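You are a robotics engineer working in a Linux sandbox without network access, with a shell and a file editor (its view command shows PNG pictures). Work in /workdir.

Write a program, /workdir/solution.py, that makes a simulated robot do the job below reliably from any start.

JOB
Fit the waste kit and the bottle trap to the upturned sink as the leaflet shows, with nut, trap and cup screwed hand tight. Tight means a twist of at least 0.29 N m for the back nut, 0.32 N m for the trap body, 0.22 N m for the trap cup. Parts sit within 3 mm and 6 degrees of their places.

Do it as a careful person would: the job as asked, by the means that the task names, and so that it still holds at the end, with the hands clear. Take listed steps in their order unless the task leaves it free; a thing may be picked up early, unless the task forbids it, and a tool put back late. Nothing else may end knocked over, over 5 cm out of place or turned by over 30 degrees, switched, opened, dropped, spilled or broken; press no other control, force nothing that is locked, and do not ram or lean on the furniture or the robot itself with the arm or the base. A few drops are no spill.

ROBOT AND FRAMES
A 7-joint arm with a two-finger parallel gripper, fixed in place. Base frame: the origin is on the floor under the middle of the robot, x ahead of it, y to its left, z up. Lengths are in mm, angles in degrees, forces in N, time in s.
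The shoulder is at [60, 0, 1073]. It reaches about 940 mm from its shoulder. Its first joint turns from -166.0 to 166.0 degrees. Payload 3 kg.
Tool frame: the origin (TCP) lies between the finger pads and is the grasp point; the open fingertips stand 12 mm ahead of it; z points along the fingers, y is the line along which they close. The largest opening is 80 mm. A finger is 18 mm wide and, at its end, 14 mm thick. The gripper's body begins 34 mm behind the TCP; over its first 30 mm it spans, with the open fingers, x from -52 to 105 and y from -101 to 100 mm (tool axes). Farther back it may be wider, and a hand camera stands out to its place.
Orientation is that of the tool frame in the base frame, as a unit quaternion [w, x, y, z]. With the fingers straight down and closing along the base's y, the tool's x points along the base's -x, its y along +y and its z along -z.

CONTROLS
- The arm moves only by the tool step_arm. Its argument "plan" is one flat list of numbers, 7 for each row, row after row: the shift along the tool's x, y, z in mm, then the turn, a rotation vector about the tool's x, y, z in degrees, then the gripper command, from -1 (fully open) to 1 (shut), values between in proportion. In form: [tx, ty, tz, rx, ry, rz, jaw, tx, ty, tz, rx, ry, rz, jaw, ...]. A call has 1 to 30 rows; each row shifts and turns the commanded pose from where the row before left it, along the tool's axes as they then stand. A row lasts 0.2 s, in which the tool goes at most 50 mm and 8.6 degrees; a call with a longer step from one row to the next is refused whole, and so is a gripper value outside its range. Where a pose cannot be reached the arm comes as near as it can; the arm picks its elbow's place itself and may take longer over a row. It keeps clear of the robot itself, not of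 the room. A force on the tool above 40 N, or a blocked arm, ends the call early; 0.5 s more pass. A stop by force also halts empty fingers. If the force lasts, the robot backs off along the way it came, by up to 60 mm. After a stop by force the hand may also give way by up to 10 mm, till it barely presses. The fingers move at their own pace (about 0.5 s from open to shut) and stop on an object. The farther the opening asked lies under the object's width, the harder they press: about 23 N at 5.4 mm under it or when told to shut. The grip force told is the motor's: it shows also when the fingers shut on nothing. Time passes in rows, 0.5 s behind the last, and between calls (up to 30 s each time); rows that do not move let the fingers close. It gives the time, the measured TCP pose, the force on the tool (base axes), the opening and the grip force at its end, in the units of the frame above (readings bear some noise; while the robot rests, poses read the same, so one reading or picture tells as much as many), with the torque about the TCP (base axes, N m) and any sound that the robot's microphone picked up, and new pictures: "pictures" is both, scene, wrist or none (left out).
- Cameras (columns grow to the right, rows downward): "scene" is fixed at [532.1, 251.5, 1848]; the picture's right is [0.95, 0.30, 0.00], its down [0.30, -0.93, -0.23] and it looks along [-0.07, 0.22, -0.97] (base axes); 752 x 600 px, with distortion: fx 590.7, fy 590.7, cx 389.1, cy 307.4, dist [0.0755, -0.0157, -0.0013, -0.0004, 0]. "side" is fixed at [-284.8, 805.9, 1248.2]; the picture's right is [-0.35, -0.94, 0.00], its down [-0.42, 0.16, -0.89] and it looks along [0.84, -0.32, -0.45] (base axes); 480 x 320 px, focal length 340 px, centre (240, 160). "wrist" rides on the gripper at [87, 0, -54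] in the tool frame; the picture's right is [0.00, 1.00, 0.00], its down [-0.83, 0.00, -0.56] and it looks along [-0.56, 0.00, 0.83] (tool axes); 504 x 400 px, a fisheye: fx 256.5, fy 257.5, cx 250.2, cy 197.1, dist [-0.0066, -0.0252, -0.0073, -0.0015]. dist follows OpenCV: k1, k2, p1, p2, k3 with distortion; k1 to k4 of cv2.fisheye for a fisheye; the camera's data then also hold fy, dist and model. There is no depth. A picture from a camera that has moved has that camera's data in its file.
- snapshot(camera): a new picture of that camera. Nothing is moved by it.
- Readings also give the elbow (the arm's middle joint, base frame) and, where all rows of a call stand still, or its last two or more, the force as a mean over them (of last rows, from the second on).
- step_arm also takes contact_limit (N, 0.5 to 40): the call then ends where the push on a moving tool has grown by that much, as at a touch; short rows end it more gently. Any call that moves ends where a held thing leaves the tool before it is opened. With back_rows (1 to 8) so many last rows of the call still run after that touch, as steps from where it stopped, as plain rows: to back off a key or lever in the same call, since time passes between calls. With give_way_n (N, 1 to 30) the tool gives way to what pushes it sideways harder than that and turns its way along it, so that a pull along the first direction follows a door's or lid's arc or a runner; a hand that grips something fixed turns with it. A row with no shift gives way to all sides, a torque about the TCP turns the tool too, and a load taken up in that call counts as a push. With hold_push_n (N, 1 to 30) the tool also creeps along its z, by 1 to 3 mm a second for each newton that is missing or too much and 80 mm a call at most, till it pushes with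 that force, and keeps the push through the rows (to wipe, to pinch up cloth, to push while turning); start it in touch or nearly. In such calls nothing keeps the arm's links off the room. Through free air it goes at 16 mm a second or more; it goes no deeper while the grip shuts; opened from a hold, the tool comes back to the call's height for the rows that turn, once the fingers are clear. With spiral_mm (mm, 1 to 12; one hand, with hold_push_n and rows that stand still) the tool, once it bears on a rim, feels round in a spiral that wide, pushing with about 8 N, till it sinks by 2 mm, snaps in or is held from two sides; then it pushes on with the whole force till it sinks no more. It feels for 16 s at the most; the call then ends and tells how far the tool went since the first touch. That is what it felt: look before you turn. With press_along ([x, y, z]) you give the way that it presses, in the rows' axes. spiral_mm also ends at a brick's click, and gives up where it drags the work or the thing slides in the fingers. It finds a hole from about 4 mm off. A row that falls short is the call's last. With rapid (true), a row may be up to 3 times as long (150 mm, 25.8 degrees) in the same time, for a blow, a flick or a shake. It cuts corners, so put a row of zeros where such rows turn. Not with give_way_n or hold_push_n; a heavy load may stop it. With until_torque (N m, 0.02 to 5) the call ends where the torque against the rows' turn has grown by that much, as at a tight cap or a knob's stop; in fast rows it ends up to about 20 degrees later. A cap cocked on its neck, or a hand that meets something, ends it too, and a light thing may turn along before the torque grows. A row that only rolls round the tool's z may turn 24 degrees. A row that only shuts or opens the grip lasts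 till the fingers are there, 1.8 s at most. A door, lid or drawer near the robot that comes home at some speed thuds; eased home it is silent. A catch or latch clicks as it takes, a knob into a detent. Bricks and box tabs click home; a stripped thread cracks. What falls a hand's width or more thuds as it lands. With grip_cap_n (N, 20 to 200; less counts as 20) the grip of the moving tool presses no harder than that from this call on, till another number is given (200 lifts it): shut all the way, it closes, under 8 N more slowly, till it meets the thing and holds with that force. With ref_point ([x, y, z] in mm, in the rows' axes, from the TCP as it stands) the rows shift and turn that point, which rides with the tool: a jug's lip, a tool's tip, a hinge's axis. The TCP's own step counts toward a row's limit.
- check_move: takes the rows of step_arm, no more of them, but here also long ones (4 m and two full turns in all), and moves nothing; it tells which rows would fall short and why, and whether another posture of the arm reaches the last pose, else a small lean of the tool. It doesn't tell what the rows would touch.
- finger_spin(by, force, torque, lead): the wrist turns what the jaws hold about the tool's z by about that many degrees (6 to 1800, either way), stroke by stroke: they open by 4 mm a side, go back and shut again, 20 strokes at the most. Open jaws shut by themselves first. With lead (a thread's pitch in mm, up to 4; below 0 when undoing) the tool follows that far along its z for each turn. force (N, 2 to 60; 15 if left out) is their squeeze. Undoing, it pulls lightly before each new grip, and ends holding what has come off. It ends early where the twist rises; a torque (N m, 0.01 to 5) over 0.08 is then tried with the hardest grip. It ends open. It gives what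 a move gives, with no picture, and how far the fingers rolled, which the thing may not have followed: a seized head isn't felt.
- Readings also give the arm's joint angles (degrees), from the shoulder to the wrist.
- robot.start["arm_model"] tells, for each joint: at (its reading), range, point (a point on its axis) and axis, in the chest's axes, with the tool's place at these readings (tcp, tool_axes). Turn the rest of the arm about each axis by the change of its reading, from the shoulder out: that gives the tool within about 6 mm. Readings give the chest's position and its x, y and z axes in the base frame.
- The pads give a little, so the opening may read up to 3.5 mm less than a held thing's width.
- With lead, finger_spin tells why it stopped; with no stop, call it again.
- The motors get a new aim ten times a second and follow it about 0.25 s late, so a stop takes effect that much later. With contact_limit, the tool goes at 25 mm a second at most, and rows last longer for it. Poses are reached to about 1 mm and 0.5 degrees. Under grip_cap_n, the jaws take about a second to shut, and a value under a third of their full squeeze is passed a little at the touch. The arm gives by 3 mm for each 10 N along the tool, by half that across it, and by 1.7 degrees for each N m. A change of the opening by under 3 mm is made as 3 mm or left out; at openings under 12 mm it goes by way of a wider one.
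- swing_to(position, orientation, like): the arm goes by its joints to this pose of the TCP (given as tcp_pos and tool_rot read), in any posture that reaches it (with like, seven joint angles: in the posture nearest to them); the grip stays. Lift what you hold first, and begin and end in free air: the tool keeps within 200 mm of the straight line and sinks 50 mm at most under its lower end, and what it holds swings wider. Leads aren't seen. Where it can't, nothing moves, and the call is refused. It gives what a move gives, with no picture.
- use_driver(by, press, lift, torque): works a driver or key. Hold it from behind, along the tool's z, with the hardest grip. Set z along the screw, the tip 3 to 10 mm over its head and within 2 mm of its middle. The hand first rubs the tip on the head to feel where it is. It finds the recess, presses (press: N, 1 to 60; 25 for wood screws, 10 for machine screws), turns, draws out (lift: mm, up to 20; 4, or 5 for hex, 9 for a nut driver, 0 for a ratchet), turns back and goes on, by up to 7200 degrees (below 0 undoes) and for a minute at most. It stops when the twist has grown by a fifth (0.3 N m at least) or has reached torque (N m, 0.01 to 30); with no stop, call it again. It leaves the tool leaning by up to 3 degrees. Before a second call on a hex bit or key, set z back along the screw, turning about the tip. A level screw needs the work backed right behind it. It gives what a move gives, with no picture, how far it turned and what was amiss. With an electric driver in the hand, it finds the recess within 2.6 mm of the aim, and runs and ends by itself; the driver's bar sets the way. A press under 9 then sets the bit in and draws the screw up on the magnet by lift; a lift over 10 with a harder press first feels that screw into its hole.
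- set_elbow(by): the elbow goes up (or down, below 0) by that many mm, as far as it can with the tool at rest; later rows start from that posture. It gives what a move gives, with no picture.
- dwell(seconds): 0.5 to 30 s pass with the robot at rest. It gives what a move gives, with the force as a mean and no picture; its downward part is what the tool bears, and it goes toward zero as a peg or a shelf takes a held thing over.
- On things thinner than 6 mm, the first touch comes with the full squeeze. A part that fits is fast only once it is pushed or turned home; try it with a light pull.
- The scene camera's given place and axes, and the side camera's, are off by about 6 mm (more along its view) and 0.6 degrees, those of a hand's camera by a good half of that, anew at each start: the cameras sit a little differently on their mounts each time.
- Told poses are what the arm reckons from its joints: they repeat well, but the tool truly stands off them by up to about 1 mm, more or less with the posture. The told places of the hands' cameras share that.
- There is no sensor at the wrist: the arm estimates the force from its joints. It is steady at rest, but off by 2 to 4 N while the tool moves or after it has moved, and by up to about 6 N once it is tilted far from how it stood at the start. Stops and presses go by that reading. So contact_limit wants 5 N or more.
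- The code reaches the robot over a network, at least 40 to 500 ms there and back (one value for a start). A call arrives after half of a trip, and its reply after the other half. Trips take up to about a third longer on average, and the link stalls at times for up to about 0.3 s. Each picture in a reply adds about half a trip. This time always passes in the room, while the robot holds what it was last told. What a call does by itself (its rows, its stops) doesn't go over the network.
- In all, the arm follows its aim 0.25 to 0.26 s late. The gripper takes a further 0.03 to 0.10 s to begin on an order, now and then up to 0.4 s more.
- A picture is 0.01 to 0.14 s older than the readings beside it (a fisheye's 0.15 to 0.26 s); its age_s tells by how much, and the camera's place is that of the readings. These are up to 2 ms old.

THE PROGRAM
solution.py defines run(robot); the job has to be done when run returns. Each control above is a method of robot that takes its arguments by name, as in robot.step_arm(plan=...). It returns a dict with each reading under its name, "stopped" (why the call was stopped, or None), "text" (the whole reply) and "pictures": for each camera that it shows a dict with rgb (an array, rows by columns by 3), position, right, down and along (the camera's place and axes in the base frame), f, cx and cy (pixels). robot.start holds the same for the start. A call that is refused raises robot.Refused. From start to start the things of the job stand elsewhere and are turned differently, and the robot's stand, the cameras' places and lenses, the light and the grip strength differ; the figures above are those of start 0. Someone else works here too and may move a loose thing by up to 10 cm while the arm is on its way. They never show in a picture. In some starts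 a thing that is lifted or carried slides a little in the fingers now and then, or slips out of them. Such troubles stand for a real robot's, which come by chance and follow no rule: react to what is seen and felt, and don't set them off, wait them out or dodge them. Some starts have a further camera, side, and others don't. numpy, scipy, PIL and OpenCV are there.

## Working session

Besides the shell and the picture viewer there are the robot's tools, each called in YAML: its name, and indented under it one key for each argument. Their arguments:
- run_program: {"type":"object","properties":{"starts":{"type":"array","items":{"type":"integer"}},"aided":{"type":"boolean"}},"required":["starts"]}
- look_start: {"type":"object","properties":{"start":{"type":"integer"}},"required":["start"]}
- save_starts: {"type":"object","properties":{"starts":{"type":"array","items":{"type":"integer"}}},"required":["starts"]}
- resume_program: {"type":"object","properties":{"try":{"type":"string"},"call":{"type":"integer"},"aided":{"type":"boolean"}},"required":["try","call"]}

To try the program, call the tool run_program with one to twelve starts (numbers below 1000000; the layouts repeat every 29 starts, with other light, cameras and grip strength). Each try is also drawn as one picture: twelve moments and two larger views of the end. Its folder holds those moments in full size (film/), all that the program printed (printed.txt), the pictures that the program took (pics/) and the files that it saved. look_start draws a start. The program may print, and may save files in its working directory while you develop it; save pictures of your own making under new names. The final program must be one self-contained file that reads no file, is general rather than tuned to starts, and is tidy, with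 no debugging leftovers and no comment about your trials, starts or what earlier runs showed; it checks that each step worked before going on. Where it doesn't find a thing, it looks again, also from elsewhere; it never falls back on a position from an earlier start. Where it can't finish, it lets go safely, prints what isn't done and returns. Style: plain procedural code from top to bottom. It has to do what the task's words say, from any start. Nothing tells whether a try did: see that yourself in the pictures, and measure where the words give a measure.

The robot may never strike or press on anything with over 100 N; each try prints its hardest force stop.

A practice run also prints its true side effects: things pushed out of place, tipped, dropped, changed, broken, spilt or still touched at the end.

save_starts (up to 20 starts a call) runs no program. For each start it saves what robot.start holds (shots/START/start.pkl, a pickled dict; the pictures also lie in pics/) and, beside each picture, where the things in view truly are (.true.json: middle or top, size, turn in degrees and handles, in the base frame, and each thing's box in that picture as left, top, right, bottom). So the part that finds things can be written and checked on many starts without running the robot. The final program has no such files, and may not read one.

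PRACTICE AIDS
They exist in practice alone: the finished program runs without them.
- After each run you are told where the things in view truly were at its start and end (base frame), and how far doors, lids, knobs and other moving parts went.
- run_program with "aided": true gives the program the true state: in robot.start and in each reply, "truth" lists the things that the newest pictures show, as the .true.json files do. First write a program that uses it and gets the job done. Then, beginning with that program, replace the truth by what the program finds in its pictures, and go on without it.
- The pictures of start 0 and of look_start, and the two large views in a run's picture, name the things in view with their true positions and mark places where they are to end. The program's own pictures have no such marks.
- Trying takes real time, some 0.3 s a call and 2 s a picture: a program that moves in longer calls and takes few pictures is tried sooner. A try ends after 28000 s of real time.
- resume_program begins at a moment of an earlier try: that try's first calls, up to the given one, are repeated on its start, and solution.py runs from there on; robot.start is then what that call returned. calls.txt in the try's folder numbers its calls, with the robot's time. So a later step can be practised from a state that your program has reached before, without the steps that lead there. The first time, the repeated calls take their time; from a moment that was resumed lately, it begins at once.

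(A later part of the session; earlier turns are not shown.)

```bash
cd /workdir && cat src/p3.py src/p4.py
```

```text
# ---------------------------------------------------------------- cameras

def view_of(picture, hand=None):
    """A picture with its camera's told pose; a wrist picture also keeps the tool's pose and the opening."""
    img = cv2.GaussianBlur(picture['rgb'].astype(np.float32), (0, 0), 0.7)
    told = frame(np.array([picture['right'], picture['down'], picture['along']], float).T, picture['position'])
    return dict(picture, img=img, log=np.log(img + 12), told=told, hand=hand, name='wrist' if hand else 'scene')


def camera(v):
    return v['told'] @ nudge(S['off'][v['name']])


def project(v, P, C=None):
    C = camera(v) if C is None else C
    X = (P - C[:3, 3]) @ C[:3, :3]
    k = v.get('dist', [0] * 5)
    if v.get('model') == 'fisheye':
        r = np.hypot(X[..., 0], X[..., 1]) + 1e-9
        a = np.minimum(np.arctan2(r, X[..., 2]), 1.35)
        s = a * np.polyval([k[3], k[2], k[1], k[0], 1], a * a) / r
        x, y = X[..., 0] * s, X[..., 1] * s
    else:
        x, y = (np.clip(X[..., i] / np.maximum(X[..., 2], 1), -1.2, 1.2) for i in (0, 1))
        r2 = x * x + y * y
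        s = np.polyval([k[4], k[1], k[0], 1], r2)
        x, y = x * s + 2 * k[2] * x * y + k[3] * (r2 + 2 * x * x), y * s + k[2] * (r2 + 2 * y * y) + 2 * k[3] * x * y
    return np.stack([v['f'] * x + v['cx'], v.get('fy', v['f']) * y + v['cy']], -1)


def sample(img, uv):
    uv = uv.astype(np.float32)
    return cv2.remap(img, uv[..., 0], uv[..., 1], cv2.INTER_LINEAR, borderMode=cv2.BORDER_REPLICATE)


def through(P, eye, low, high):
    """Which of the lines from the points P to the eye pass through the box."""
    with np.errstate(all='ignore'):
        a, b = (low - P) / (eye - P), (high - P) / (eye - P)
    near, far = np.minimum(a, b).max(-1), np.maximum(a, b).min(-1)
    return (near < far) & (far > 0) & (near < 1)


def in_sight(v, W):
    """Which of the points W are in the picture, and neither behind the hand nor behind the sink's bowl."""
    uv, eye = project(v, W), camera(v)[:3, 3]
    ok = ((uv > 4) & (uv < np.array(v['img'].shape[1::-1]) - 5)).all(-1)
    boxes = [(S['sink'], (-140, -78, -96), (140, 78, -6))] if 'sink' in S else []
    if v['hand']:
        tool, half = v['hand'][0], v['hand'][1] / 2
        ok &= norm(uv - [v['cx'], v['cy']], axis=-1) < 240
        boxes += [(tool, (-35, -102, -100), (22, 102, -33))]
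        for side in (tool, tool @ turn('z', 180)):
            boxes += [(side, (-11, half - 1.5, -14), (11, half + 17, 14)), (side, (-13, half + 2, -36), (13, half + 30, -8))]
    for T, low, high in boxes:
        ok &= ~through(apply(inv(T), W), apply(inv(T), eye), np.array(low), np.array(high))
    return ok


# ---------------------------------------------------------------- outlines

NEAR, FAR = (8, 6, 4, 3, 2, 1.5), (12, 9, 6, 4, 3, 2, 1.5)  # how far (pixels) a fit looks for edges, round by round


def hidden(shape, P, eye):
    """Which of the points P the shape hides from the eye (all in the shape's frame)."""
    out = np.zeros(len(P), bool)
    for F, profile in shape:
        if F is None:
            continue
        A, D = apply(inv(F), P), unit(eye - P) @ F[:3, :3]
        (x, y, z), (dx, dy, dz) = A.T[..., None], D.T[..., None]
        (r0, z0), (r1, z1) = np.array(profile[:-1], float).T, np.array(profile[1:], float).T
        with np.errstate(all='ignore'):
            t = (z0 - z) / dz
            r = np.hypot(x + t * dx, y + t * dy)
            hit = (z0 == z1) & (t > 0.8) & ((r - r0) * (r - r1) < 0)
            k = (r1 - r0) / (z1 - z0)
            r = r0 + k * (z - z0) - 0.05
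            a, b = dx * dx + dy * dy - (k * dz) ** 2, x * dx + y * dy - r * k * dz
            root = np.sqrt(b * b - a * (x * x + y * y - r * r))
            for t in ((root - b) / a, (-root - b) / a):
                hit |= (t > 0.8) & ((z + t * dz - z0) * (z + t * dz - z1) < 0)
        out |= hit.any(1)
    return out


def circle(r, z, gap):
    a = np.linspace(0, 2 * np.pi, max(1, int(2 * np.pi * r / gap)), endpoint=False)
    return np.c_[r * np.cos(a), r * np.sin(a), z + 0 * a], np.c_[-np.sin(a), np.cos(a), 0 * a]


def line(ends, gap):
    a, b = np.array(ends, float)
    n = int(norm(b - a) / gap + 0.5)
    return a + (np.arange(n)[:, None] + 0.5) / max(n, 1) * (b - a), np.tile(unit(b - a), (n, 1))


def outline(shape, eye, gap):
    """Points on the shape's edges that are seen from the eye, with their directions (all in the shape's frame)."""
    out = []
    for F, profile in shape:
        if F is None:
            out.append(line(profile, gap))
            continue
        x, y, height = apply(inv(F), eye)
        edges = [circle(r, z, gap) for r, z in dict.fromkeys(profile) if r > 0]
        for (r0, z0), (r1, z1) in zip(profile[:-1], profile[1:]):
            c = (r0 + (r1 - r0) / (z1 - z0) * (height - z0)) / (np.hypot(x, y) + 1e-9) if z1 > z0 else 2
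            if abs(c) < 1:
                for a in np.arctan2(y, x) + np.array([1, -1]) * np.arccos(c):
                    edges.append(line([(r * np.cos(a), r * np.sin(a), z) for r, z in ((r0, z0), (r1, z1))], gap))
        out += [(apply(F, P), D @ F[:3, :3].T) for P, D in edges]
    P, D = (np.vstack(x) for x in zip(*out))
    keep = ~hidden(shape, P, eye)
    return P[keep], D[keep]


def skin(shape, eye, gap):
    """Points on the shape's outer faces that are seen from the eye (all in the shape's frame)."""
    P = np.vstack([apply(F, circle(r, z, gap)[0]) for F, profile in shape for a, b in zip(profile[:-1], profile[1:]) if b[1] >= a[1]
                   for r, z, _ in line([(*a, 0), (*b, 0)], min(gap, 0.01 + np.hypot(b[0] - a[0], b[1] - a[1])))[0]])
    return P[~hidden(shape, P, eye)]


def unhidden(v, W, others):
    """Which of the points W the picture shows, with the other shapes at their poses."""
    ok, eye = in_sight(v, W), camera(v)[:3, 3]
    for shape, T in others:
        ok &= ~hidden(shape, apply(inv(T), W), apply(inv(T), eye))
    return ok


def edges_near(v, W, D, reach):
    """For points W with directions D: the pixel of the best edge across each, the way across, and its strength."""
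    uv = project(v, W)
    along = unit(project(v, W + 0.5 * D) - uv)
    across = along[:, ::-1] * [1, -1]
    s = np.arange(-reach - 1.0, reach + 1.01, 0.5)
    path = uv[:, None] + s[None, :, None] * across[:, None]
    colours = sum(sample(v['img'], path + k * along[:, None]) for k in (-1.2, 0, 1.2)) / 3
    slope = norm(colours[:, 2:] - colours[:, :-2], axis=2)
    s, a, b, c = s[2:-2], slope[:, :-2], slope[:, 1:-1], slope[:, 2:]
    merit = np.sqrt(b) * (b >= a) * (b > c) * np.exp(-(s / reach) ** 2)
    i, j = np.arange(len(W)), merit.argmax(1)
    a, b, c, found = a[i, j], b[i, j], c[i, j], merit[i, j] > 0
    at = s[j] + 0.25 * (a - c) / np.minimum(a - 2 * b + c, -1e-6)
    return uv + np.where(found, at, 0)[:, None] * across, across, b * found


def fit(shape, T, views, slack, reaches=NEAR, others=(), mount=None, gap=3):
    """Draws the shape's outline onto the edges in the pictures. Gives the share of the outline found, and its pose.

    slack tells how far the pose may be off; with mount, the camera's own pose is corrected too, within that slack.
    """
    name, share = views[0]['name'], 0
    sigma = np.r_[slack, mount or []]
    total = np.r_[np.zeros(6), S['off'][name] if mount else []]
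    for reach in reaches:
        rows = []
        for v in views:
            C = camera(v)
            P, D = outline(shape, apply(inv(T), C[:3, 3]), gap)
            ok = unhidden(v, apply(T, P), others)
            if ok.sum() < 8:
                continue
            W, D = apply(T, P[ok]), D[ok] @ T[:3, :3].T
            goal, across, strength = edges_near(v, W, D, reach)
            uv = project(v, W, C)
            pull = ((project(v, W + 0.01 * np.eye(3)[:, None], C) - uv) * across).sum(2).T / 0.01
            J = [pull, np.radians(np.cross(W - T[:3, 3], pull))]
            if mount:
                J += [-pull @ C[:3, :3], -np.radians(np.cross(W - C[:3, 3], pull)) @ C[:3, :3]]
            rows.append(np.c_[np.hstack(J), ((goal - uv) * across).sum(1), strength])
        if not rows:
            return 0, T
        rows = np.vstack(rows)
        J, miss, strength = rows[:, :-2], rows[:, -2], rows[:, -1]
        d = np.zeros(len(sigma))
        for _ in range(6):
            w = 0.5 * np.clip((strength - 4) / 20, 0, 1) / (1 + ((miss - J @ d) / (0.35 * reach)) ** 2) ** 2
            d = np.linalg.solve(J.T @ (J * w[:, None]) + np.diag(sigma ** -2.0), J.T @ (w * miss) - total / sigma ** 2)
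        total += d
        T = shifted(T, d[:6])
        if mount:
            S['off'][name] = total[6:].copy()
        share = np.mean((strength > 6) & (np.abs(miss - J @ d) < 1))
    return share, T


def best(fits):
    return max(fits, key=lambda f: f[0])


# ---------------------------------------------------------------- colours and search

def tints(v):
    """Each pixel's red over green, green over blue and brightness, as logarithms, taken against the board's wood."""
    if 'tints' not in v:
        W = apply(S['board'], np.mgrid[-430:431:8, -150:151:8, :1].reshape(3, -1).T)
        W = W[in_sight(v, W) & (np.abs(apply(inv(S['sink']), W)[:, :2]) > (195, 122)).any(1)]
        tint = v['log'] @ np.float32([[1, 0, 0], [-1, 1, 1], [0, -1, 0]])
        weights = norm(W - camera(v)[:3, 3], axis=1) ** -2.0
        if len(W) > 20 and not S['held']:
            wood = sample(tint, project(v, W)[None])[0]
            S['wood', v['name']] = np.quantile(wood, 0.5, axis=0, weights=weights, method='inverted_cdf')
        v['tints'] = tint - S['wood', v['name']]
    return v['tints']


def likeness(v, name):
    """How well each pixel has the part's colour, from 0 to 1."""
    if name not in v:
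        low, high = np.float32(COLOUR[name]).T
        off = np.maximum(np.maximum(low - tints(v), tints(v) - high), 0) / np.float32([0.06, 0.06, 0.35 if v['hand'] else 0.15])  # the hand casts shadows
        v[name] = np.exp(-(off ** 2).sum(2))
    return v[name]


def layer(v, W, pitch, name):
    """The picture as it falls on the level grid W: how sharp an edge runs in each of eight directions, and the likeness."""
    uv = project(v, W)
    blur = 0.4 * norm(uv[len(uv) // 2, uv.shape[1] // 2] - uv[len(uv) // 2 - 1, uv.shape[1] // 2])
    flat = sample(cv2.GaussianBlur(v['log'], (0, 0), max(blur, 0.1)), uv)
    gx, gy = (cv2.Sobel(flat, -1, *d) / 4 for d in ((0, 1), (1, 0)))
    c, s = (gx * gx - gy * gy).sum(2), (2 * gx * gy).sum(2)
    m = np.hypot(c, s) + 1e-9
    out = [cv2.dilate(np.maximum(c * np.cos(a) + s * np.sin(a), 0) ** 2 / m / (m + 0.05), np.ones((3, 3)))
           for a in np.float32(np.arange(8) * np.pi / 4)]
    out.append(sample(likeness(v, name), uv) if name else 0 * m)
    return np.float32(out) * in_sight(v, W)


def search(shape, poses, v, area, half, pitch, name=None, gap=6, count=4):
    """Slides the shape, in each of the poses, over the level area. Gives the best places with their scores.

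    The poses stand about the area's origin, and half gives the area's half sizes.
    """
    eye = apply(inv(area), camera(v)[:3, 3])
    size = 2 * np.ceil(np.array(half) / pitch).astype(int) + 1
    rim = int((norm(outline(shape, np.array([1e3, 1e3, 1e3]), 20)[0], axis=1).max() + 30) / pitch)
    corner = -pitch * (size // 2 + rim)
    grid = np.moveaxis(np.indices(size + 2 * rim), 0, 2) * pitch + corner
    tiles = [np.linspace(0, n, int(n * pitch / (0.4 * eye[2])) + 2).astype(int) for n in size]
    layers, found = {}, []
    for i0, i1, j0, j1 in [(*a, *b) for a in zip(tiles[0][:-1], tiles[0][1:]) for b in zip(tiles[1][:-1], tiles[1][1:])]:
        cell = np.array([i0 + i1, j0 + j1]) // 2
        for pose in poses:
            T = shift(*(cell - size // 2) * pitch) @ pose
            P, D = outline(shape, apply(inv(T), eye), gap)
            n = len(P)
            P = apply(T, np.vstack([P, skin(shape, apply(inv(T), eye), 2 * gap)]) if name else P)
            ray, z = (P - eye) / (P - eye)[:, 2:], np.round(P[:, 2] / (5 * pitch)) * 5 * pitch
            D = D @ T[:3, :3].T
            D = D - D[:, 2:] * ray[:n]
            kinds = np.r_[(np.round(np.arctan2(D[:, 1], D[:, 0]) * 8 / np.pi).astype(int) + 4) % 8, np.full(len(P) - n, 8)]
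            cells = np.round(((P + (z - P[:, 2])[:, None] * ray)[:, :2] - corner) / pitch).astype(int) - cell
            sums = np.zeros((2, i1 - i0, j1 - j0), np.float32)
            for (i, j), height, kind in zip(np.clip(cells, 0, 2 * rim), z, kinds):
                if height not in layers:
                    layers[height] = layer(v, apply(area, np.dstack([grid, np.full(grid.shape[:2], height)])), pitch, name)
                sums[kind // 8] += layers[height][kind, i + i0:i + i1, j + j0:j + j1]
            score = sums[0] / n * (sums[1] / max(1, len(P) - n) if name else 1)
            for _ in range(2):
                i, j = np.unravel_index(score.argmax(), score.shape)
                found.append((score[i, j], area @ shift(*(np.array([i0 + i, j0 + j]) - size // 2) * pitch) @ pose))
                score[max(0, i - 10):i + 11, max(0, j - 10):j + 11] = 0
    kept = []
    for score, T in sorted(found, key=lambda f: -f[0]):
        if len(kept) < count and all((np.array(apart(T, U)) > (15, 25)).any() for _, U in kept):
            kept.append((score, T))
    return kept


# ---------------------------------------------------------------- finding the things

SCENE_SLACK, WRIST_SLACK = [5, 5, 8, 0.6, 0.6, 0.6], [4, 4, 4, 0.4, 0.4, 0.4]  # how far a camera may sit off its told pose


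def look(name='wrist'):
    reply = step([np.zeros(6)], pictures=name)
    return view_of(reply['pictures'][name], (S['tool'], S['opening']) if name == 'wrist' else None)


def near_side():
    return 1 if S['reply']['joint angles'][0] > 40 else -1


def park(side):
    """Swings the arm off the table, to its left (1) or right (-1)."""
    travel(shift(*S['points'][0][:2], 1150) @ turn('z', 40 + 75 * side) @ shift(430) @ turn('z', 180) @ DOWN)


def look_from_above(side):
    park(side)
    return look('scene')


def look_around(target, count, name=None, least=140):
    """Points the hand's camera at the target from so many sides, and gives the pictures."""
    ways = np.array([(a, b, d) for a in range(0, 360, 15) for b in (0, 15, 30) for d in least + np.array([0, 30, 60, 100, 140])])
    poses = np.array([shift(*target) @ turn('z', a) @ turn('y', b) @ DOWN @ shift(0.56 * d - 87, 0, 54 - 0.83 * d) for a, b, d in ways])
    Q, margin = postures(poses)
    sight = target + np.linspace(0.3, 1, 8)[:, None] * (apply(poses, np.array([[87, 0, -54]])) - target)
    cost = ways[:, 1] / 15 + ways[:, 2] / 60 + np.maximum(0, 25 - gaps(sight, solids(name)).min(1)) / 6
    cost[(margin < 5) | (clearance(poses, Q, 80, solids()) < 20) | (poses[:, 2, 3] < SINK_TOP + 15)] = np.inf
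    if np.isinf(cost.min()):
        raise RuntimeError('the camera cannot be brought there')
    views = []
    for _ in range(count):
        i = (cost + np.abs(Q - S['reply']['joint angles']).max(1) / 120).argmin()
        travel(poses[i])
        views.append(look())
        cost += 4 * np.maximum(0, np.cos(np.radians(ways[:, 0] - ways[i, 0])))
    return views


def find_flat(shape, poses, v, area, half, pitch, gap, slack):
    """The best fit of a large shape in the scene picture."""
    found = search(shape, poses, v, area, half, pitch, gap=2 * gap, count=6)
    return best(fit(shape, T, [v], slack, gap=gap) for _, T in found)


def find_bench(v):
    """Finds the board, the sink and the leaflet in the scene picture. Tells whether all three are clear in it."""
    eye, along = v['told'][:3, 3], v['told'][:3, 2]
    middle, level = shift(*eye + along * (BOARD - eye[2]) / along[2]), (9, 9, 0.1, 0.01, 0.01, 2)
    S.pop('sink', None)
    a, board = find_flat(PLANK, [turn('z', a) for a in np.arange(-135, 45, 1.5)], v, middle, (350, 350), 7, 10, level)
    a, board = fit(PLANK, board, [v], (30, 30, 0.1, 0.01, 0.01, 5), mount=SCENE_SLACK, gap=10)
    poses = [shift(z=SINK_TOP - BOARD) @ turn('z', a) for a in range(0, 360, 3)]
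    b, S['sink'] = find_flat(SINK, poses, v, board, (200, 80), 3, 4, level)
    poses = [shift(z=TABLE - BOARD) @ turn('z', a) @ turn('x', 62) for a in range(-36, 37, 2)]
    c, S['leaflet'] = find_flat(SHEET, poses, v, board @ shift(0, 270), (250, 130), 5, 6, (9, 9, 0.1, 1, 1, 2))
    S['board'] = board
    S['fixtures'] = fixtures()
    return min(a, b, c) > 0.4


def stack():
    """The tail with the parts fitted so far, as one shape in the sink's frame."""
    return TAIL + [piece for name, T in S['fitted'].items() for piece in moved(SHAPE[name], T)]


def calibrate(views, scene):
    """Finds the tail in the hand's pictures, and with it how both cameras sit on their mounts."""
    shape = stack()
    seen = [fit(shape, search(shape, [EYE], v, S['sink'], (30, 30), 1, gap=3)[0][1], [v], (3, 3, 6, 0.1, 0.1, 0.01))[1] for v in views]
    A = np.vstack([np.c_[np.eye(3)[:, :2], -v['told'][:3, :3]] for v in views])
    x = np.linalg.lstsq(A, np.concatenate([T[:3, 3] - [0, 0, SINK_TOP] for T in seen]), rcond=None)[0]
    S['off']['wrist'][:3] = x[2:]
    sink = frame(S['sink'][:3, :3], [*x[:2], SINK_TOP])
    share, sink = fit(shape + PAD, sink, views, (3, 3, 0.2, 0.01, 0.01, 1), (5, 4, 3, 2, 2, 1.5), mount=WRIST_SLACK)
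    for key in ('board', 'leaflet', 'sink'):
        S[key] = sink @ inv(S['sink']) @ S[key]
    S['fixtures'] = fixtures()
    bench = moved(PLANK, S['board']) + moved(SINK, S['sink'])
    fit(bench, EYE, [scene], [0.001] * 6, FAR, mount=SCENE_SLACK, gap=6)
    return share > 0.5


def rests(name, pace):
    """The ways in which a part lies on a level top, at headings so many degrees apart."""
    r, z = np.array(SHAPE[name][0][1]).T
    ways = [shift(z=z.max())]
    if name in (BODY, CUP):
        ways.append(shift(z=z.max()) @ DOWN)
    if name in (TUBE, CUP):
        ways.append(shift(z=r.max()) @ turn('x', 90))
    if name == BODY:
        ways += [shift(z=29) @ turn('y', 7) @ turn('x', a) for a in (86.5, -86.5)]
    return np.array([turn('z', a) @ T for T in ways for a in (range(0, 360, pace) if name in KEYED or lean(T) > 1 else [0])])


def judge(name, T, views, slack, others, reaches=FAR):
    """Fits a part to the pictures. Gives how well its outline and colour are borne out there, and its pose."""
    share, T = fit(SHAPE[name], T, views, slack, reaches, others)
    alike = [0]
    for v in views:
        W = apply(T, skin(SHAPE[name], apply(inv(T), camera(v)[:3, 3]), 4))
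        if len(W):
            alike += list(sample(likeness(v, name), project(v, W)[None])[0][unhidden(v, W, others)])
    sunk = gaps(apply(T, hull(name)), S['fixtures'][:1]).min() < -4
    return share * np.mean(alike) ** 0.5 * (0.5 if sunk else 1), T


def best_fit(name, starts, views, others):
    """The best fit of a part from any of the starts, also with those tipped and turned."""
    jolts = [EYE] + [turn(axis, a) for axis in 'xy' for a in (-20, 20)]
    T = best(judge(name, T @ jolt, views, (6, 6, 6, 12, 12, 8), others) for T in starts for jolt in jolts)[1]
    jolts = [turn(axis, a) for axis in 'xy' for a in (-8, 8)] + [turn('z', a) for a in range(0, 360, 15 if name in KEYED else 360)]
    return best(judge(name, T @ jolt, views, (4, 4, 4, 8, 8, 8), others, NEAR) for jolt in jolts)


def neighbours(name, T):
    """The other parts that stand near enough to hide some of this one."""
    return [(SHAPE[other], U) for other, U in S['at'].items() if other != name and apart(T, U)[0] < 150]


def vacant(name, T):
    """Whether no other thing takes up that place."""
    return gaps(T[None, :3, 3] + [0, 0, 5], solids(name))[0] > 0


def candidates(name, v):
    """The likeliest places of a part in a picture of the whole bench: on the table, the board or the sink."""
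    found = (search(SHAPE[name], rests(name, 15), v, S['board'] @ shift(0, 50, -3), (620, 250), 2.5, name, gap=5, count=60)
             + search(SHAPE[name], rests(name, 30), v, S['sink'], (130, 70), 2.5, name, gap=5))
    places = []
    for score, T in sorted(found, key=lambda f: -f[0]):
        on_tail = norm(T[:2, 3] - S['sink'][:2, 3]) < 45
        if score > 0.35 and vacant(name, T) and not on_tail and all(apart(T, U)[0] > 40 for U in places):
            places.append(T)
    return places[:3]


def guesses(name):
    """Where a part may be: where it was seen last, then what new pictures from more and more places suggest."""
    yield from [S['at'][name]] if name in S['at'] else candidates(name, S['scene'])
    S['scene'] = look_from_above(near_side())
    S['at'].pop(name, None)
    yield from candidates(name, S['scene'])
    for u in (-300, 300, 0):
        yield from candidates(name, look_around(apply(S['board'], np.array([u, 0, 0])), 1, least=330)[0])


def measure(name, guess, views):
    """Fits a loose part near the guess. Gives the fit's quality, less where nothing bears the part, and its pose."""
    others = neighbours(name, guess)
    floor = SINK_TOP if guess[2, 3] > SINK_TOP else BOARD + (4 if name in RINGS else -3)
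    area = frame(S['board'][:3, :3], [*guess[:2, 3], floor])
    starts = [T for _, T in search(SHAPE[name], rests(name, 15), views[0], area, (30, 30), 1.5, name, gap=4)]
    quality, T = best_fit(name, starts + [guess], views, others)
    if lean(T) < 7:
        level = shift(*T[:3, 3]) @ turn('z', heading(T if name in KEYED else area)) @ (EYE if T[2, 2] > 0 else DOWN)
        T = fit(SHAPE[name], level, views, (3, 3, 3, 0.01, 0.01, 3), (4, 3, 2, 1.5), others)[1]
    borne = abs(gaps(apply(T, hull(name)), solids(name)).min()) < 3
    return quality * (1 if borne else 0.65) * vacant(name, T), T


def locate(name):
    """Finds a loose part and measures its pose from close by. One that is not found is struck off the known ones."""
    fits = [(0, None)]
    for guess in guesses(name):
        fits.append(measure(name, guess, look_around(guess[:3, 3], 2, name)))
        if fits[-1][0] > 0.55:
            break
    quality, T = best(fits)
    if quality > 0.43:
        S['at'][name] = T


def find_sink():
    """Finds the bench in a picture from above, and the sink's tail on it from close by."""
    for side in (near_side(), -near_side()):
        S['scene'] = look_from_above(side)
        if find_bench(S['scene']) and calibrate(look_around(S['sink'][:3, 3] + [0, 0, 45], 4), S['scene']):
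            return
    raise RuntimeError('the sink is not to be found')
```

```bash
cd /workdir && cat src/p5.py src/p6.py
```

```text
# ---------------------------------------------------------------- choosing a grasp

WIDTH = dict(zip(PARTS, (6.6, 60.4, 6.4, 61, 52.6, 32.2, 3.8, 61.3)))  # the opening with the part in the grip
# A grip: the end of the part that faces the hand, the TCP's offset from the axis, and how far down the fingers go.
GRIPS = {name: [(EYE, radius, -5), (EYE, -radius, -5)] for name, radius in zip(RINGS, (27.3, 27.3, 29))}
GRIPS.update({COLLAR: [(EYE, 0, -6)], NUT: [(EYE, 0, -5)], TUBE: [(EYE, 0, 24)],
              BODY: [(EYE, 0, 33.5), (DOWN, 0, 25)], CUP: [(EYE, 0, -4), (DOWN, 0, 2)]})


def gape(name):
    """The opening with which the fingers pass a part."""
    return WIDTH[name] + (16 if name in RINGS else 12)


def grasps(name):
    """The tool poses, in the part's frame, in which the hand touches it with its pads alone, and a cost for each."""
    G, cost = [], []
    for end, side, floor in GRIPS[name]:
        for tilt in np.arange(-30, 31, 7.5) if side else np.arange(-90, 91, 7.5):
            c, s = np.cos(np.radians(tilt)), np.sin(np.radians(tilt))
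            height = floor + 12 * c + 9 * abs(s)
            g = shift(height * s / c if side else 6 * s * abs(s), side, height) @ turn('y', tilt) @ DOWN
            G += [end @ turn('z', a) @ g for a in range(0, 360, 15)]
            cost += [abs(tilt) / 45] * 24
    G, cost = np.concatenate([G, G @ shift(z=-3)]), np.concatenate([cost, np.add(cost, 2.5)])  # also with the very tips
    if name not in RINGS:
        barrel, *branches = pieces(name, EYE)
        for opening, things, least in ((gape(name), [barrel], 0.5), (WIDTH[name], branches, 2.5), (gape(name), branches, 2.5)):
            balls = hand_balls(opening)
            cost[(gaps(apply(G, balls[:, :3]), things) - balls[:, 3]).min(1) < least] = np.inf
    return G[cost < np.inf], cost[cost < np.inf]


def effort(name, poses, G, least=3):
    """For each pose of the part and each grasp: the cost of taking or leaving it so, infinite without the least room."""
    tools = (shift(z=2) @ poses[:, None] @ G).reshape(-1, 4, 4)
    cost = np.where(tools[:, 2, 2] < 0.1, lean(tools) / 60, np.inf)
    for back, opening in ((0, gape(name)), (0, WIDTH[name]), (20, gape(name)), (50, gape(name))):
        ok = cost < np.inf
        if ok.any():
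            T = tools[ok] @ shift(z=-back)
            Q, margin = postures(T)
            room = clearance(T, Q, opening, solids(name), tips=3)
            cost[ok] += np.where((margin > 2) & (room > least), np.maximum(0, 12 - room) / 4 + np.maximum(0, 15 - margin) / 16, np.inf)
    return cost.reshape(len(poses), len(G))


def stack_top(name):
    """How high the tail and the fitted parts stand over the sink's top, before this part goes on."""
    return max([67] + [SEAT[other] + half_height(other) for other in PARTS[:PARTS.index(name)]])


def half_height(name):
    return hull(name)[:, 2].max()


def hover_costs(name, G):
    """The poses of a part just over the stack, and for each with each grasp the cost of holding it there."""
    headings = [0] if name in KEYED else range(0, 360, 30)
    poses = np.array([S['sink'] @ shift(z=stack_top(name) + half_height(name) + 20) @ turn('z', a) for a in headings])
    Q, margin = postures((poses[:, None] @ G).reshape(-1, 4, 4))
    cost = np.where(margin > 3, np.maximum(0, 30 - margin) / 15 + np.abs(Q[:, 6] + 60) / 150, np.inf)
    return poses, cost.reshape(len(poses), len(G))


def fitting_costs(name, G):
    """For each grasp: the cost of fitting the part with it, infinite if it does not serve for that."""
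    tilt, askew = np.degrees(np.arccos(np.clip(-G[:, 2, 2], -1, 1))), np.degrees(np.arcsin(np.minimum(np.abs(G[:, 0, 1]), 1)))
    ok = tilt < (1 if name in (BODY, TUBE) else 16)
    if name in KEYED:
        ok &= askew < 31 if name == COLLAR else askew > 89
    cost = np.full(len(G), np.inf)
    cost[ok] = hover_costs(name, G[ok])[1].min(0) + tilt[ok] / 8 + (askew[ok] / 30 if name == COLLAR else 0)
    return cost


def free_poses(name):
    """Poses in which a part can be put down on the roomiest spots of the board."""
    things = solids(name)[2:]
    spots = apply(S['board'], np.mgrid[-400:401:20, -120:121:20, :1].reshape(3, -1).T)
    merit = np.minimum(gaps(spots, things), 110) - np.maximum(0, np.abs(norm((spots - S['points'][0])[:, :2], axis=1) - 600) - 130)
    poses = []
    for _ in range(7):
        spot = spots[merit.argmax()]
        merit[norm(spots - spot, axis=1) < 75] = -np.inf
        poses += list(frame(S['board'][:3, :3], spot) @ rests(name, 30))
    P = apply(np.array(poses), hull(name))
    low, outside = P[..., 2] < BOARD + 8, (np.abs(apply(inv(S['board']), P)[..., :2]) > (436, 156)).any(-1)
    return np.array(poses)[(gaps(P, things).min(1) > 10) & ~(low & outside).any(1)]


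def plan(name, aside=False, least=3):
    """Chooses a grasp for a part that is to be fitted, or only to be put aside. Gives None if there is none.

    Else it gives the part's pose, the grasp, and where to put the part down again (None if it can be fitted at once).
    """
    G, cost = grasps(name)
    T = S['at'][name]
    frames = np.array([T] if name in (BODY, CUP) else [T, T @ DOWN])
    take = effort(name, frames, G, least)
    frames, take, fitting = frames[take.argmin(0)], take.min(0) + cost, fitting_costs(name, G)
    i = (take + fitting).argmin()
    direct = np.inf if aside else take[i] + fitting[i]
    if direct < 14:
        return frames[i], G[i], None
    poses, first = free_poses(name), np.argsort(take)[:80]
    if len(poses):
        price = np.where((np.abs(G[:, 2, 2]) < 0.01) & (G[:, 2, 3] > 0), 25, fitting)  # a level grasp at the top can stand it up
        onward = (effort(name, poses, G[price < np.inf]) + price[price < np.inf]).min(1)
        edge = np.maximum(0, -60 - (inv(S['board']) @ poses)[:, 1, 3])  # the table ends beside the board's near side
        onward += edge / 40 + norm(poses[:, :3, 3] - T[:3, 3], axis=1) / 300
        total = take[first] + effort(name, poses, G[first]) + onward[:, None]
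        p, k = np.unravel_index(total.argmin(), total.shape)
        if total[p, k] + 4 < direct:
            return frames[first[k]], G[first[k]], poses[p]
    return (frames[i], G[i], None) if direct < np.inf else None


# ---------------------------------------------------------------- handling a part

def load():
    """The pose of the held part."""
    return S['tool'] @ S['grip']


def holds(name):
    """Whether the fingers stand as far apart as they do on that part."""
    return abs(S['opening'] - WIDTH[name]) < 2.5


def check_grip():
    """Makes sure that the part is still in the fingers, and measures how it sits there.

    Gives the picture and the share of the part's outline that was found in it.
    """
    name, v = S['held'], look()
    if not holds(name):
        raise RuntimeError(f'the {name} is not in the fingers')
    share, T = fit(SHAPE[name], load(), [v], (0.7, 0.7, 0.7, 3, 3, 3))
    slid = S['grip']
    for mm, reaches in ((6, FAR), (2.5, NEAR)):
        jolts = [shift(x, 0, z) @ turn('y', 2 * a) for x in (0, mm, -mm) for z in (0, mm, -mm) for a in (0, mm, -mm)]
        better, U = best(fit(SHAPE[name], S['tool'] @ jolt @ slid, [v], (3, 3, 3, 4, 4, 4), reaches) for jolt in jolts)
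        slid = inv(S['tool']) @ U
    if better > share + 0.1:
        share, T = better, U
    soft = name in (SEAL, CUP_SEAL) and apart(T, load())[0] < 8  # it bends in the grip, which misleads the fit by a little
    if share > 0.35 and not soft:
        S['grip'] = inv(S['tool']) @ T
    return v, share


def creep(goal, force=7):
    """Moves the tool slowly towards a pose until it feels a touch twice in one place. Gives how far it still has to go."""
    left = np.inf
    for _ in range(4):
        why = follow([goal], mm=4, contact_limit=force)
        if not why:
            return 0
        if 'as much as was asked' not in why:
            raise RuntimeError(why)
        before, left = left, apart(S['tool'], goal)[0]
        if before - left < 1:
            break
    return left


def grip(name, T):
    """Shuts the fingers on the part at T and lifts it a little. Gives a picture of it there."""
    S['taken'] = S['tool']
    jaws(0)
    if not -2.5 < S['opening'] - WIDTH[name] < 6:
        raise RuntimeError(f'the fingers have not met the {name}')
    S['held'], S['grip'] = name, inv(S['tool']) @ T
    S['grip'][1, 3] = np.sign(S['grip'][1, 3]) * max(0, GRIPS[name][0][1] - 0.5)  # the pads have drawn it between them
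    move(shift(z=25) @ S['tool'], mm=8)
    return check_grip()[0]


def take(name, T, g):
    """Takes the loose part at T with the grasp g, after a last look at it."""
    jaws(gape(name))
    travel(T @ g @ shift(z=-45))
    share, seen = fit(SHAPE[name], T, [look()], (2, 2, 0.5, 0.5, 0.5, 1), NEAR, neighbours(name, T))
    if share < 0.42 or apart(T, seen)[0] > 5:
        raise RuntimeError(f'the {name} is no longer where it was')
    goal = seen @ g
    move(goal @ shift(z=-35), mm=10)
    left = creep(goal)
    if left > 5:
        raise RuntimeError(f'something is in the way to the {name}')
    if left:
        move(S['tool'] @ shift(z=-0.7))
    grip(name, seen)


def let_go():
    name, S['held'] = S['held'], None
    S['at'][name] = load()
    jaws(WIDTH[name] + 11)


def put_down(goal):
    """Lowers the held part till it stands, with the tool about at the goal, and draws the hand back."""
    move(shift(z=15) @ goal, mm=8)
    creep(shift(z=-6) @ goal)
    move(shift(z=1) @ S['tool'])
    let_go()
    move(shift(z=20) @ S['tool'] @ shift(z=-30), mm=12)


def relocate(name, spot):
    """Puts the held part down in that pose, and looks how it has come to rest."""
    travel(shift(z=30) @ spot @ inv(S['grip']))
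    check_grip()
    put_down(spot @ inv(S['grip']))
    locate(name)


def make_room(name):
    """Puts aside the nearest of the loose parts around one that cannot be grasped. Tells whether there was one."""
    distance = {other: apart(T, S['at'][name])[0] for other, T in S['at'].items() if other != name and other not in S['fitted']}
    for other in sorted(distance, key=distance.get):
        way = distance[other] < 170 and plan(other, aside=True)
        if way:
            take(other, *way[:2])
            relocate(other, way[2])
            return True
    return False


def fetch(name):
    """Takes the part with a grasp that serves to fit it; if there is none, it first puts the part down another way."""
    for _ in range(7):
        if name not in S['at']:
            raise RuntimeError(f'the {name} is not to be found')
        way = plan(name)
        if not way and make_room(name):
            continue
        way = way or plan(name, least=-3)
        if not way:
            raise RuntimeError(f'the {name} cannot be grasped where it lies')
        take(name, *way[:2])
        if way[2] is None:
            return
        relocate(name, way[2])
    raise RuntimeError(f'the {name} cannot be brought into a good grasp')


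def recover():
    """After a mishap: lays a held part back where it came from, lets go of anything else, and draws the hand back."""
    name = S['held']
    in_the_air = gaps(S['tool'][None, :3, 3], solids(name))[0] > 13
    if name and (holds(name) or in_the_air and S['opening'] > 1.5):
        draw_back(shift(z=15 if S['tool'][2, 3] < SINK_TOP else 70) @ S['tool'])
        travel(shift(z=30) @ S['taken'])
        put_down(S['taken'])
        S['offered'].discard(name)
        return
    if name:
        S['at'][name], S['held'] = load(), None
    if S['reply']['grasp_force'] > 5:
        jaws(min(80, S['opening'] + 14))
    draw_back(S['tool'] @ shift(z=-45))


# ---------------------------------------------------------------- fitting a part

HEADINGS = {COLLAR: (-4.5, 4.5), BODY: (-4, 7.5)}  # tightening the cup turns the body back a little
ENTRY = {COLLAR: 31, NUT: 51, BODY: 101, TUBE: 136.5, CUP: 163}  # where a part's middle is when it is to be let go, pushed or turned
THREAD = {NUT: (2.3, 0.35, 0.45), BODY: (2.3, 0.38, 0.54), CUP: (2.7, 0.3, 0.38)}  # the pitch; the twists (N m) to seat and to tighten


def on_sink(T):
    return inv(S['sink']) @ T


def find_stack(shape, views, others):
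    """Measures the sink's place anew, as it shifts a little under the work. Tells whether it is still about there."""
    share, sink = fit(shape, S['sink'], views, (3, 3, 0.1, 0.01, 0.01, 0.7), others=others)
    if share > 0.4:
        S['sink'] = sink
        S['fixtures'] = fixtures()
    return share > 0.4


def line_up(name):
    """Brings the held part over the stack, in line with it, and gives the tool's pose there."""
    poses, cost = hover_costs(name, inv(S['grip'])[None])
    pose = on_sink(poses[cost.argmin()])
    for _ in range(4):
        hover = S['sink'] @ pose @ inv(S['grip'])
        travel(shift(*unit(hover[:3, 0] * [1, 1, 0]) * -45) @ hover)
        v, share = check_grip()
        if not find_stack(stack(), [v], [(SHAPE[name], load())]):
            raise RuntimeError('the sink is no longer where it was')
        before = S['grip']
        hover = S['sink'] @ pose @ inv(before)
        if share < 0.42 or lean(hover) > 25:
            break
        move(hover, mm=15)
        check_grip()
        distance, angle = apart(before, S['grip'])
        if distance < 1.5 and angle < 3:
            S['grip'] = before
            return hover
    raise RuntimeError(f'the {name} has slid in the fingers')


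def drop_on(name):
    """Lets a ring fall over the stack from as low as the inner finger allows."""
    hover = line_up(name)
    tips = apply(hover, np.array([(x, 0, 12) for x in (-9, 9)]))[:, 2].min()
    goal = shift(z=SINK_TOP + stack_top(name) + 2 - tips) @ hover
    move(goal, mm=8)
    settle(goal)
    let_go()


def press(force, **options):
    """Presses the held part straight down."""
    step([np.zeros(6)] * 10, hold_push_n=force, press_along=[float(-x) for x in S['tool'][2, :3]], **options)


def entered(name, T):
    return T[2, 3] < ENTRY[name] + 2.8


def lower_on(name):
    """Lowers the part over the stack, and feels round for the way in where it meets a rim."""
    for _ in range(3):
        hover = line_up(name)
        move(shift(z=-15) @ hover, mm=8)
        settle(shift(z=-15) @ hover)
        creep(shift(z=ENTRY[name] - (0 if name == COLLAR else 6) - on_sink(hover @ S['grip'])[2, 3]) @ hover)
        if not entered(name, on_sink(load())):
            press(9, spiral_mm=3)
        if entered(name, on_sink(load())):
            return
        draw_back(shift(z=hover[2, 3] - S['tool'][2, 3]) @ S['tool'])
    raise RuntimeError(f'the {name} does not go on')


def on_axis(height, way):
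    """The tool's pose on the stack's axis, straight down, so high over the sink's top, with its x at that heading."""
    return shift(*S['sink'][:2, 3], SINK_TOP + height) @ turn('z', way) @ DOWN


def grip_height(name, T):
    """How high over the sink's top the TCP holds the part that is at T on the stack."""
    return max(T[2, 3] + GRIPS[name][0][2] + 12, stack_top(name) - 30)


def spin(name, by, torque):
    """Turns the part between the fingers. Tells whether it stopped at that twist or, undoing, whether it has come off."""
    why = note(S['robot'].finger_spin(by=by, force=20, torque=torque, lead=np.sign(by) * THREAD[name][0]))['stopped'] or ''
    S['jaw'] = 1 - min(S['opening'], 80) / 40
    if why and by > 0 and 'torque asked' not in why:
        raise RuntimeError(why)
    return ('torque asked' if by > 0 else 'come off') in why


def screw(name):
    """Screws home the part between the fingers, and tightens it by a short turn: slipping fingers would drag the sink."""
    if not any(spin(name, 800, THREAD[name][1]) for _ in range(4)):
        raise RuntimeError(f'the {name} does not take on its thread')
    S['stops'][name] += 1
    S['stops'][name] += spin(name, 35, THREAD[name][2])


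def tight(name):
    """A screwed part counts as tight once it has stood two twists."""
    return name not in THREAD or S['stops'][name] > 1


def rise(name):
    """Draws the open hand up off the stack."""
    draw_back(shift(z=max(15, SINK_TOP + max(stack_top(name), SEAT[name] + half_height(name)) + 30 - S['tool'][2, 3])) @ S['tool'])


def set_on(name):
    """Puts the held part on the stack and brings it home."""
    S['offered'].add(name)
    if name in RINGS:
        drop_on(name)
    else:
        lower_on(name)
    if name == TUBE:
        press(20)
    if name in (COLLAR, TUBE):
        let_go()
    if name in THREAD:
        goal = on_axis(grip_height(name, on_sink(load())), heading(S['tool']))
        distance, angle = apart(S['tool'], goal)
        if distance > 2 or angle > 2.5:
            let_go()
            move(goal, mm=5)
            settle(goal)
        S['at'][name], S['held'] = load(), None
        screw(name)
    rise(name)


def inspect(name):
    """Looks at the stack from three sides. Gives the part's pose on it, in the sink's frame, or None if it is not there."""
    for _ in range(2):
        seat = S['sink'] @ shift(z=SEAT[name])
        views = look_around(seat[:3, 3] + [0, 0, half_height(name)], 3)
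        if find_stack(stack() + PAD, views, [(SHAPE[name], seat)]):
            break
        find_sink()
    if name not in S['offered']:
        return None
    quality, T = fit_on_stack(name, views)
    return T if quality > (0.3 if name in RINGS else 0.38) else None


def fit_on_stack(name, views):
    """The best fit of a part that sits or hangs on the stack: its quality, and its pose in the sink's frame."""
    others = [(stack(), S['sink'])]
    starts = [S['sink'] @ shift(z=z) for z in np.arange(SEAT[name], stack_top(name) + half_height(name) + 3, 5)]
    fits = [judge(name, T, views, (2, 2, 3, 3, 3, 3), others, NEAR) for T in starts]
    quality, T = best(fits)
    if quality < 0.5 or name in KEYED or not seated(name, on_sink(T)):
        fits.append(best_fit(name, starts[::2], views, others))
        hanging = [T @ turn('z', a) @ turn('y', 27) @ shift(6) for T in starts[1::2] for a in range(0, 360, 45) if name in RINGS]
        fits += [judge(name, T, views, (4, 4, 4, 8, 8, 8), others) for T in hanging]
    return best((quality * credible(name, quality, on_sink(T)), on_sink(T)) for quality, T in fits)


def credible(name, quality, T):
    """Whether to believe a fit at T on the stack: a seated ring shows clearly, and no other part dips below its seat."""
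    if name in RINGS:
        return norm(T[:2, 3]) < 15 and (quality > 0.45 or lean(T) > 10)
    return norm(T[:2, 3]) < 15 and T[2, 3] - 30 * np.sin(np.radians(lean(T))) > SEAT[name] - 5


def seated(name, T):
    """Whether a part at T in the sink's frame is in its place."""
    aligned = name not in KEYED or HEADINGS[name][0] < heading(T) < HEADINGS[name][1]
    return norm(T[:2, 3]) < 2.5 and -5 < T[2, 3] - SEAT[name] < 2.8 and lean(T) < 4.5 and aligned


# ---------------------------------------------------------------- mending

def come_down(name, height, way, opening, force=7):
    """Comes down on the stack's axis with the fingers so far apart, to that height or a touch. Gives what is left to go."""
    poses = np.array([on_axis(height, way), on_axis(height, way + 180)])
    goal = poses[np.abs(postures(poses)[0][:, 6] + 60).argmin()]
    over = shift(z=max(SINK_TOP + stack_top(name), apply(S['at'][name], hull(name))[:, 2].max()) + 20 - goal[2, 3]) @ goal
    travel(over)
    jaws(opening)
    settle(over)
    return creep(goal, force)


def free_ring(name, T):
    """Pinches a ring that hangs on the stack, lets it fall again from level over the middle, and strokes it down."""
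    (inner, _), (outer, _) = SHAPE[name][0][1][:2]
    normal = T[:3, 2] * np.sign(T[2, 2])
    way = heading(S['sink']) + np.degrees(np.arctan2(normal[1], normal[0]))
    come_down(name, max(T[2, 3] + 5, SEAT[name] + 12, stack_top(name) - 30), way, 76)
    jaws(2 * outer - 3)
    ring_pose, up = shift(*apply(S['sink'], T[:3, 3])), shift(z=9)
    levelling = nudge(np.r_[0, 0, 0, unit(np.cross(S['sink'][:3, :3] @ normal, [0, 0, 1])) * min(lean(T), 20)])
    follow([up @ S['tool'], up @ shift(*S['sink'][:2, 3], ring_pose[2, 3]) @ levelling @ inv(ring_pose) @ S['tool']], mm=8)
    jaws(2 * outer + 10)
    rise(name)
    come_down(name, grip_height(name, shift(z=SEAT[name] + 8)), way + 90, 2 * inner + 2)


def take_off(name, T):
    """Takes the part between the fingers off the stack again; it is unscrewed first if need be."""
    S['stops'][name] = 0
    if name in THREAD and entered(name, T):
        if not any(spin(name, -800, 0.7) for _ in range(4)):
            raise RuntimeError(f'the {name} does not come off its thread')
        T = on_sink(S['tool'] @ DOWN @ shift(z=-GRIPS[name][0][2] - 12))
    if not find_stack(stack() + PAD, [grip(name, S['sink'] @ T)], [(SHAPE[name], load())]):
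        put_down(S['taken'])
        raise RuntimeError(f'the {name} does not come free of the sink')
    poses = free_poses(name)
    spot = poses[(effort(name, poses, inv(S['grip'])[None])[:, 0] + np.linspace(0, 3, len(poses))).argmin()]
    S['taken'] = spot @ inv(S['grip'])
    recover()


def mend(name, T):
    """Puts right a part that is on the stack at T, but not in its place or not tight."""
    if name in RINGS:
        free_ring(name, T)
    elif name == TUBE:
        come_down(name, SEAT[TUBE] + half_height(TUBE), heading(S['sink']) + 90, 20, 25)
    elif come_down(name, grip_height(name, T), heading(S['sink'] @ T) + (90 if name == BODY else 0), 80) > 3:
        raise RuntimeError(f'the fingers do not get round the {name}')
    elif not tight(name) and entered(name, T) and lean(T) < 5:
        screw(name)
    else:
        return take_off(name, T)
    rise(name)


# ---------------------------------------------------------------- the job

def install(name):
    """Fits one part. After each try it looks where things are now, and goes on from there."""
    mishap = False
    for attempt in range(8):
        try:
            if mishap:
                recover()
            mishap, T = False, inspect(name) if attempt else None
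            if T is None:
                for other in PARTS[PARTS.index(name):]:
                    if attempt or other not in S['at']:
                        locate(other)
                fetch(name)
                set_on(name)
                continue
            S['at'][name] = S['sink'] @ T
            if seated(name, T) and tight(name):
                S['fitted'][name] = shift(z=SEAT[name]) @ turn('z', heading(T))
                return
            mend(name, T)
        except (RuntimeError, S['robot'].Refused) as why:
            print(f'{name}: {why}')
            mishap = True
            if S['knocks'] > 2:
                break
    if mishap:
        recover()
    raise RuntimeError(f'the {name} could not be fitted')


def run(robot):
    S.update(robot=robot, jaw=-1, held=None, at={}, fitted={}, offered=set(), stops=dict.fromkeys(PARTS, 0), fixtures=[], knocks=0)
    S['off'] = {'wrist': np.zeros(6), 'scene': np.zeros(6)}
    learn_arm(robot.start)
    note(robot.start)
    try:
        find_sink()
        for name in PARTS:
            install(name)
        park(near_side())
    except (RuntimeError, robot.Refused) as why:
        print(f'Stopped: {why}. Not fitted:', ', '.join(name for name in PARTS if name not in S['fitted']) or 'nothing')
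        if S['held']:
            follow([shift(z=BOARD - S['tool'][2, 3]) @ S['tool']], mm=4, contact_limit=8)
            let_go()
        draw_back(shift(z=80) @ S['tool'])
```

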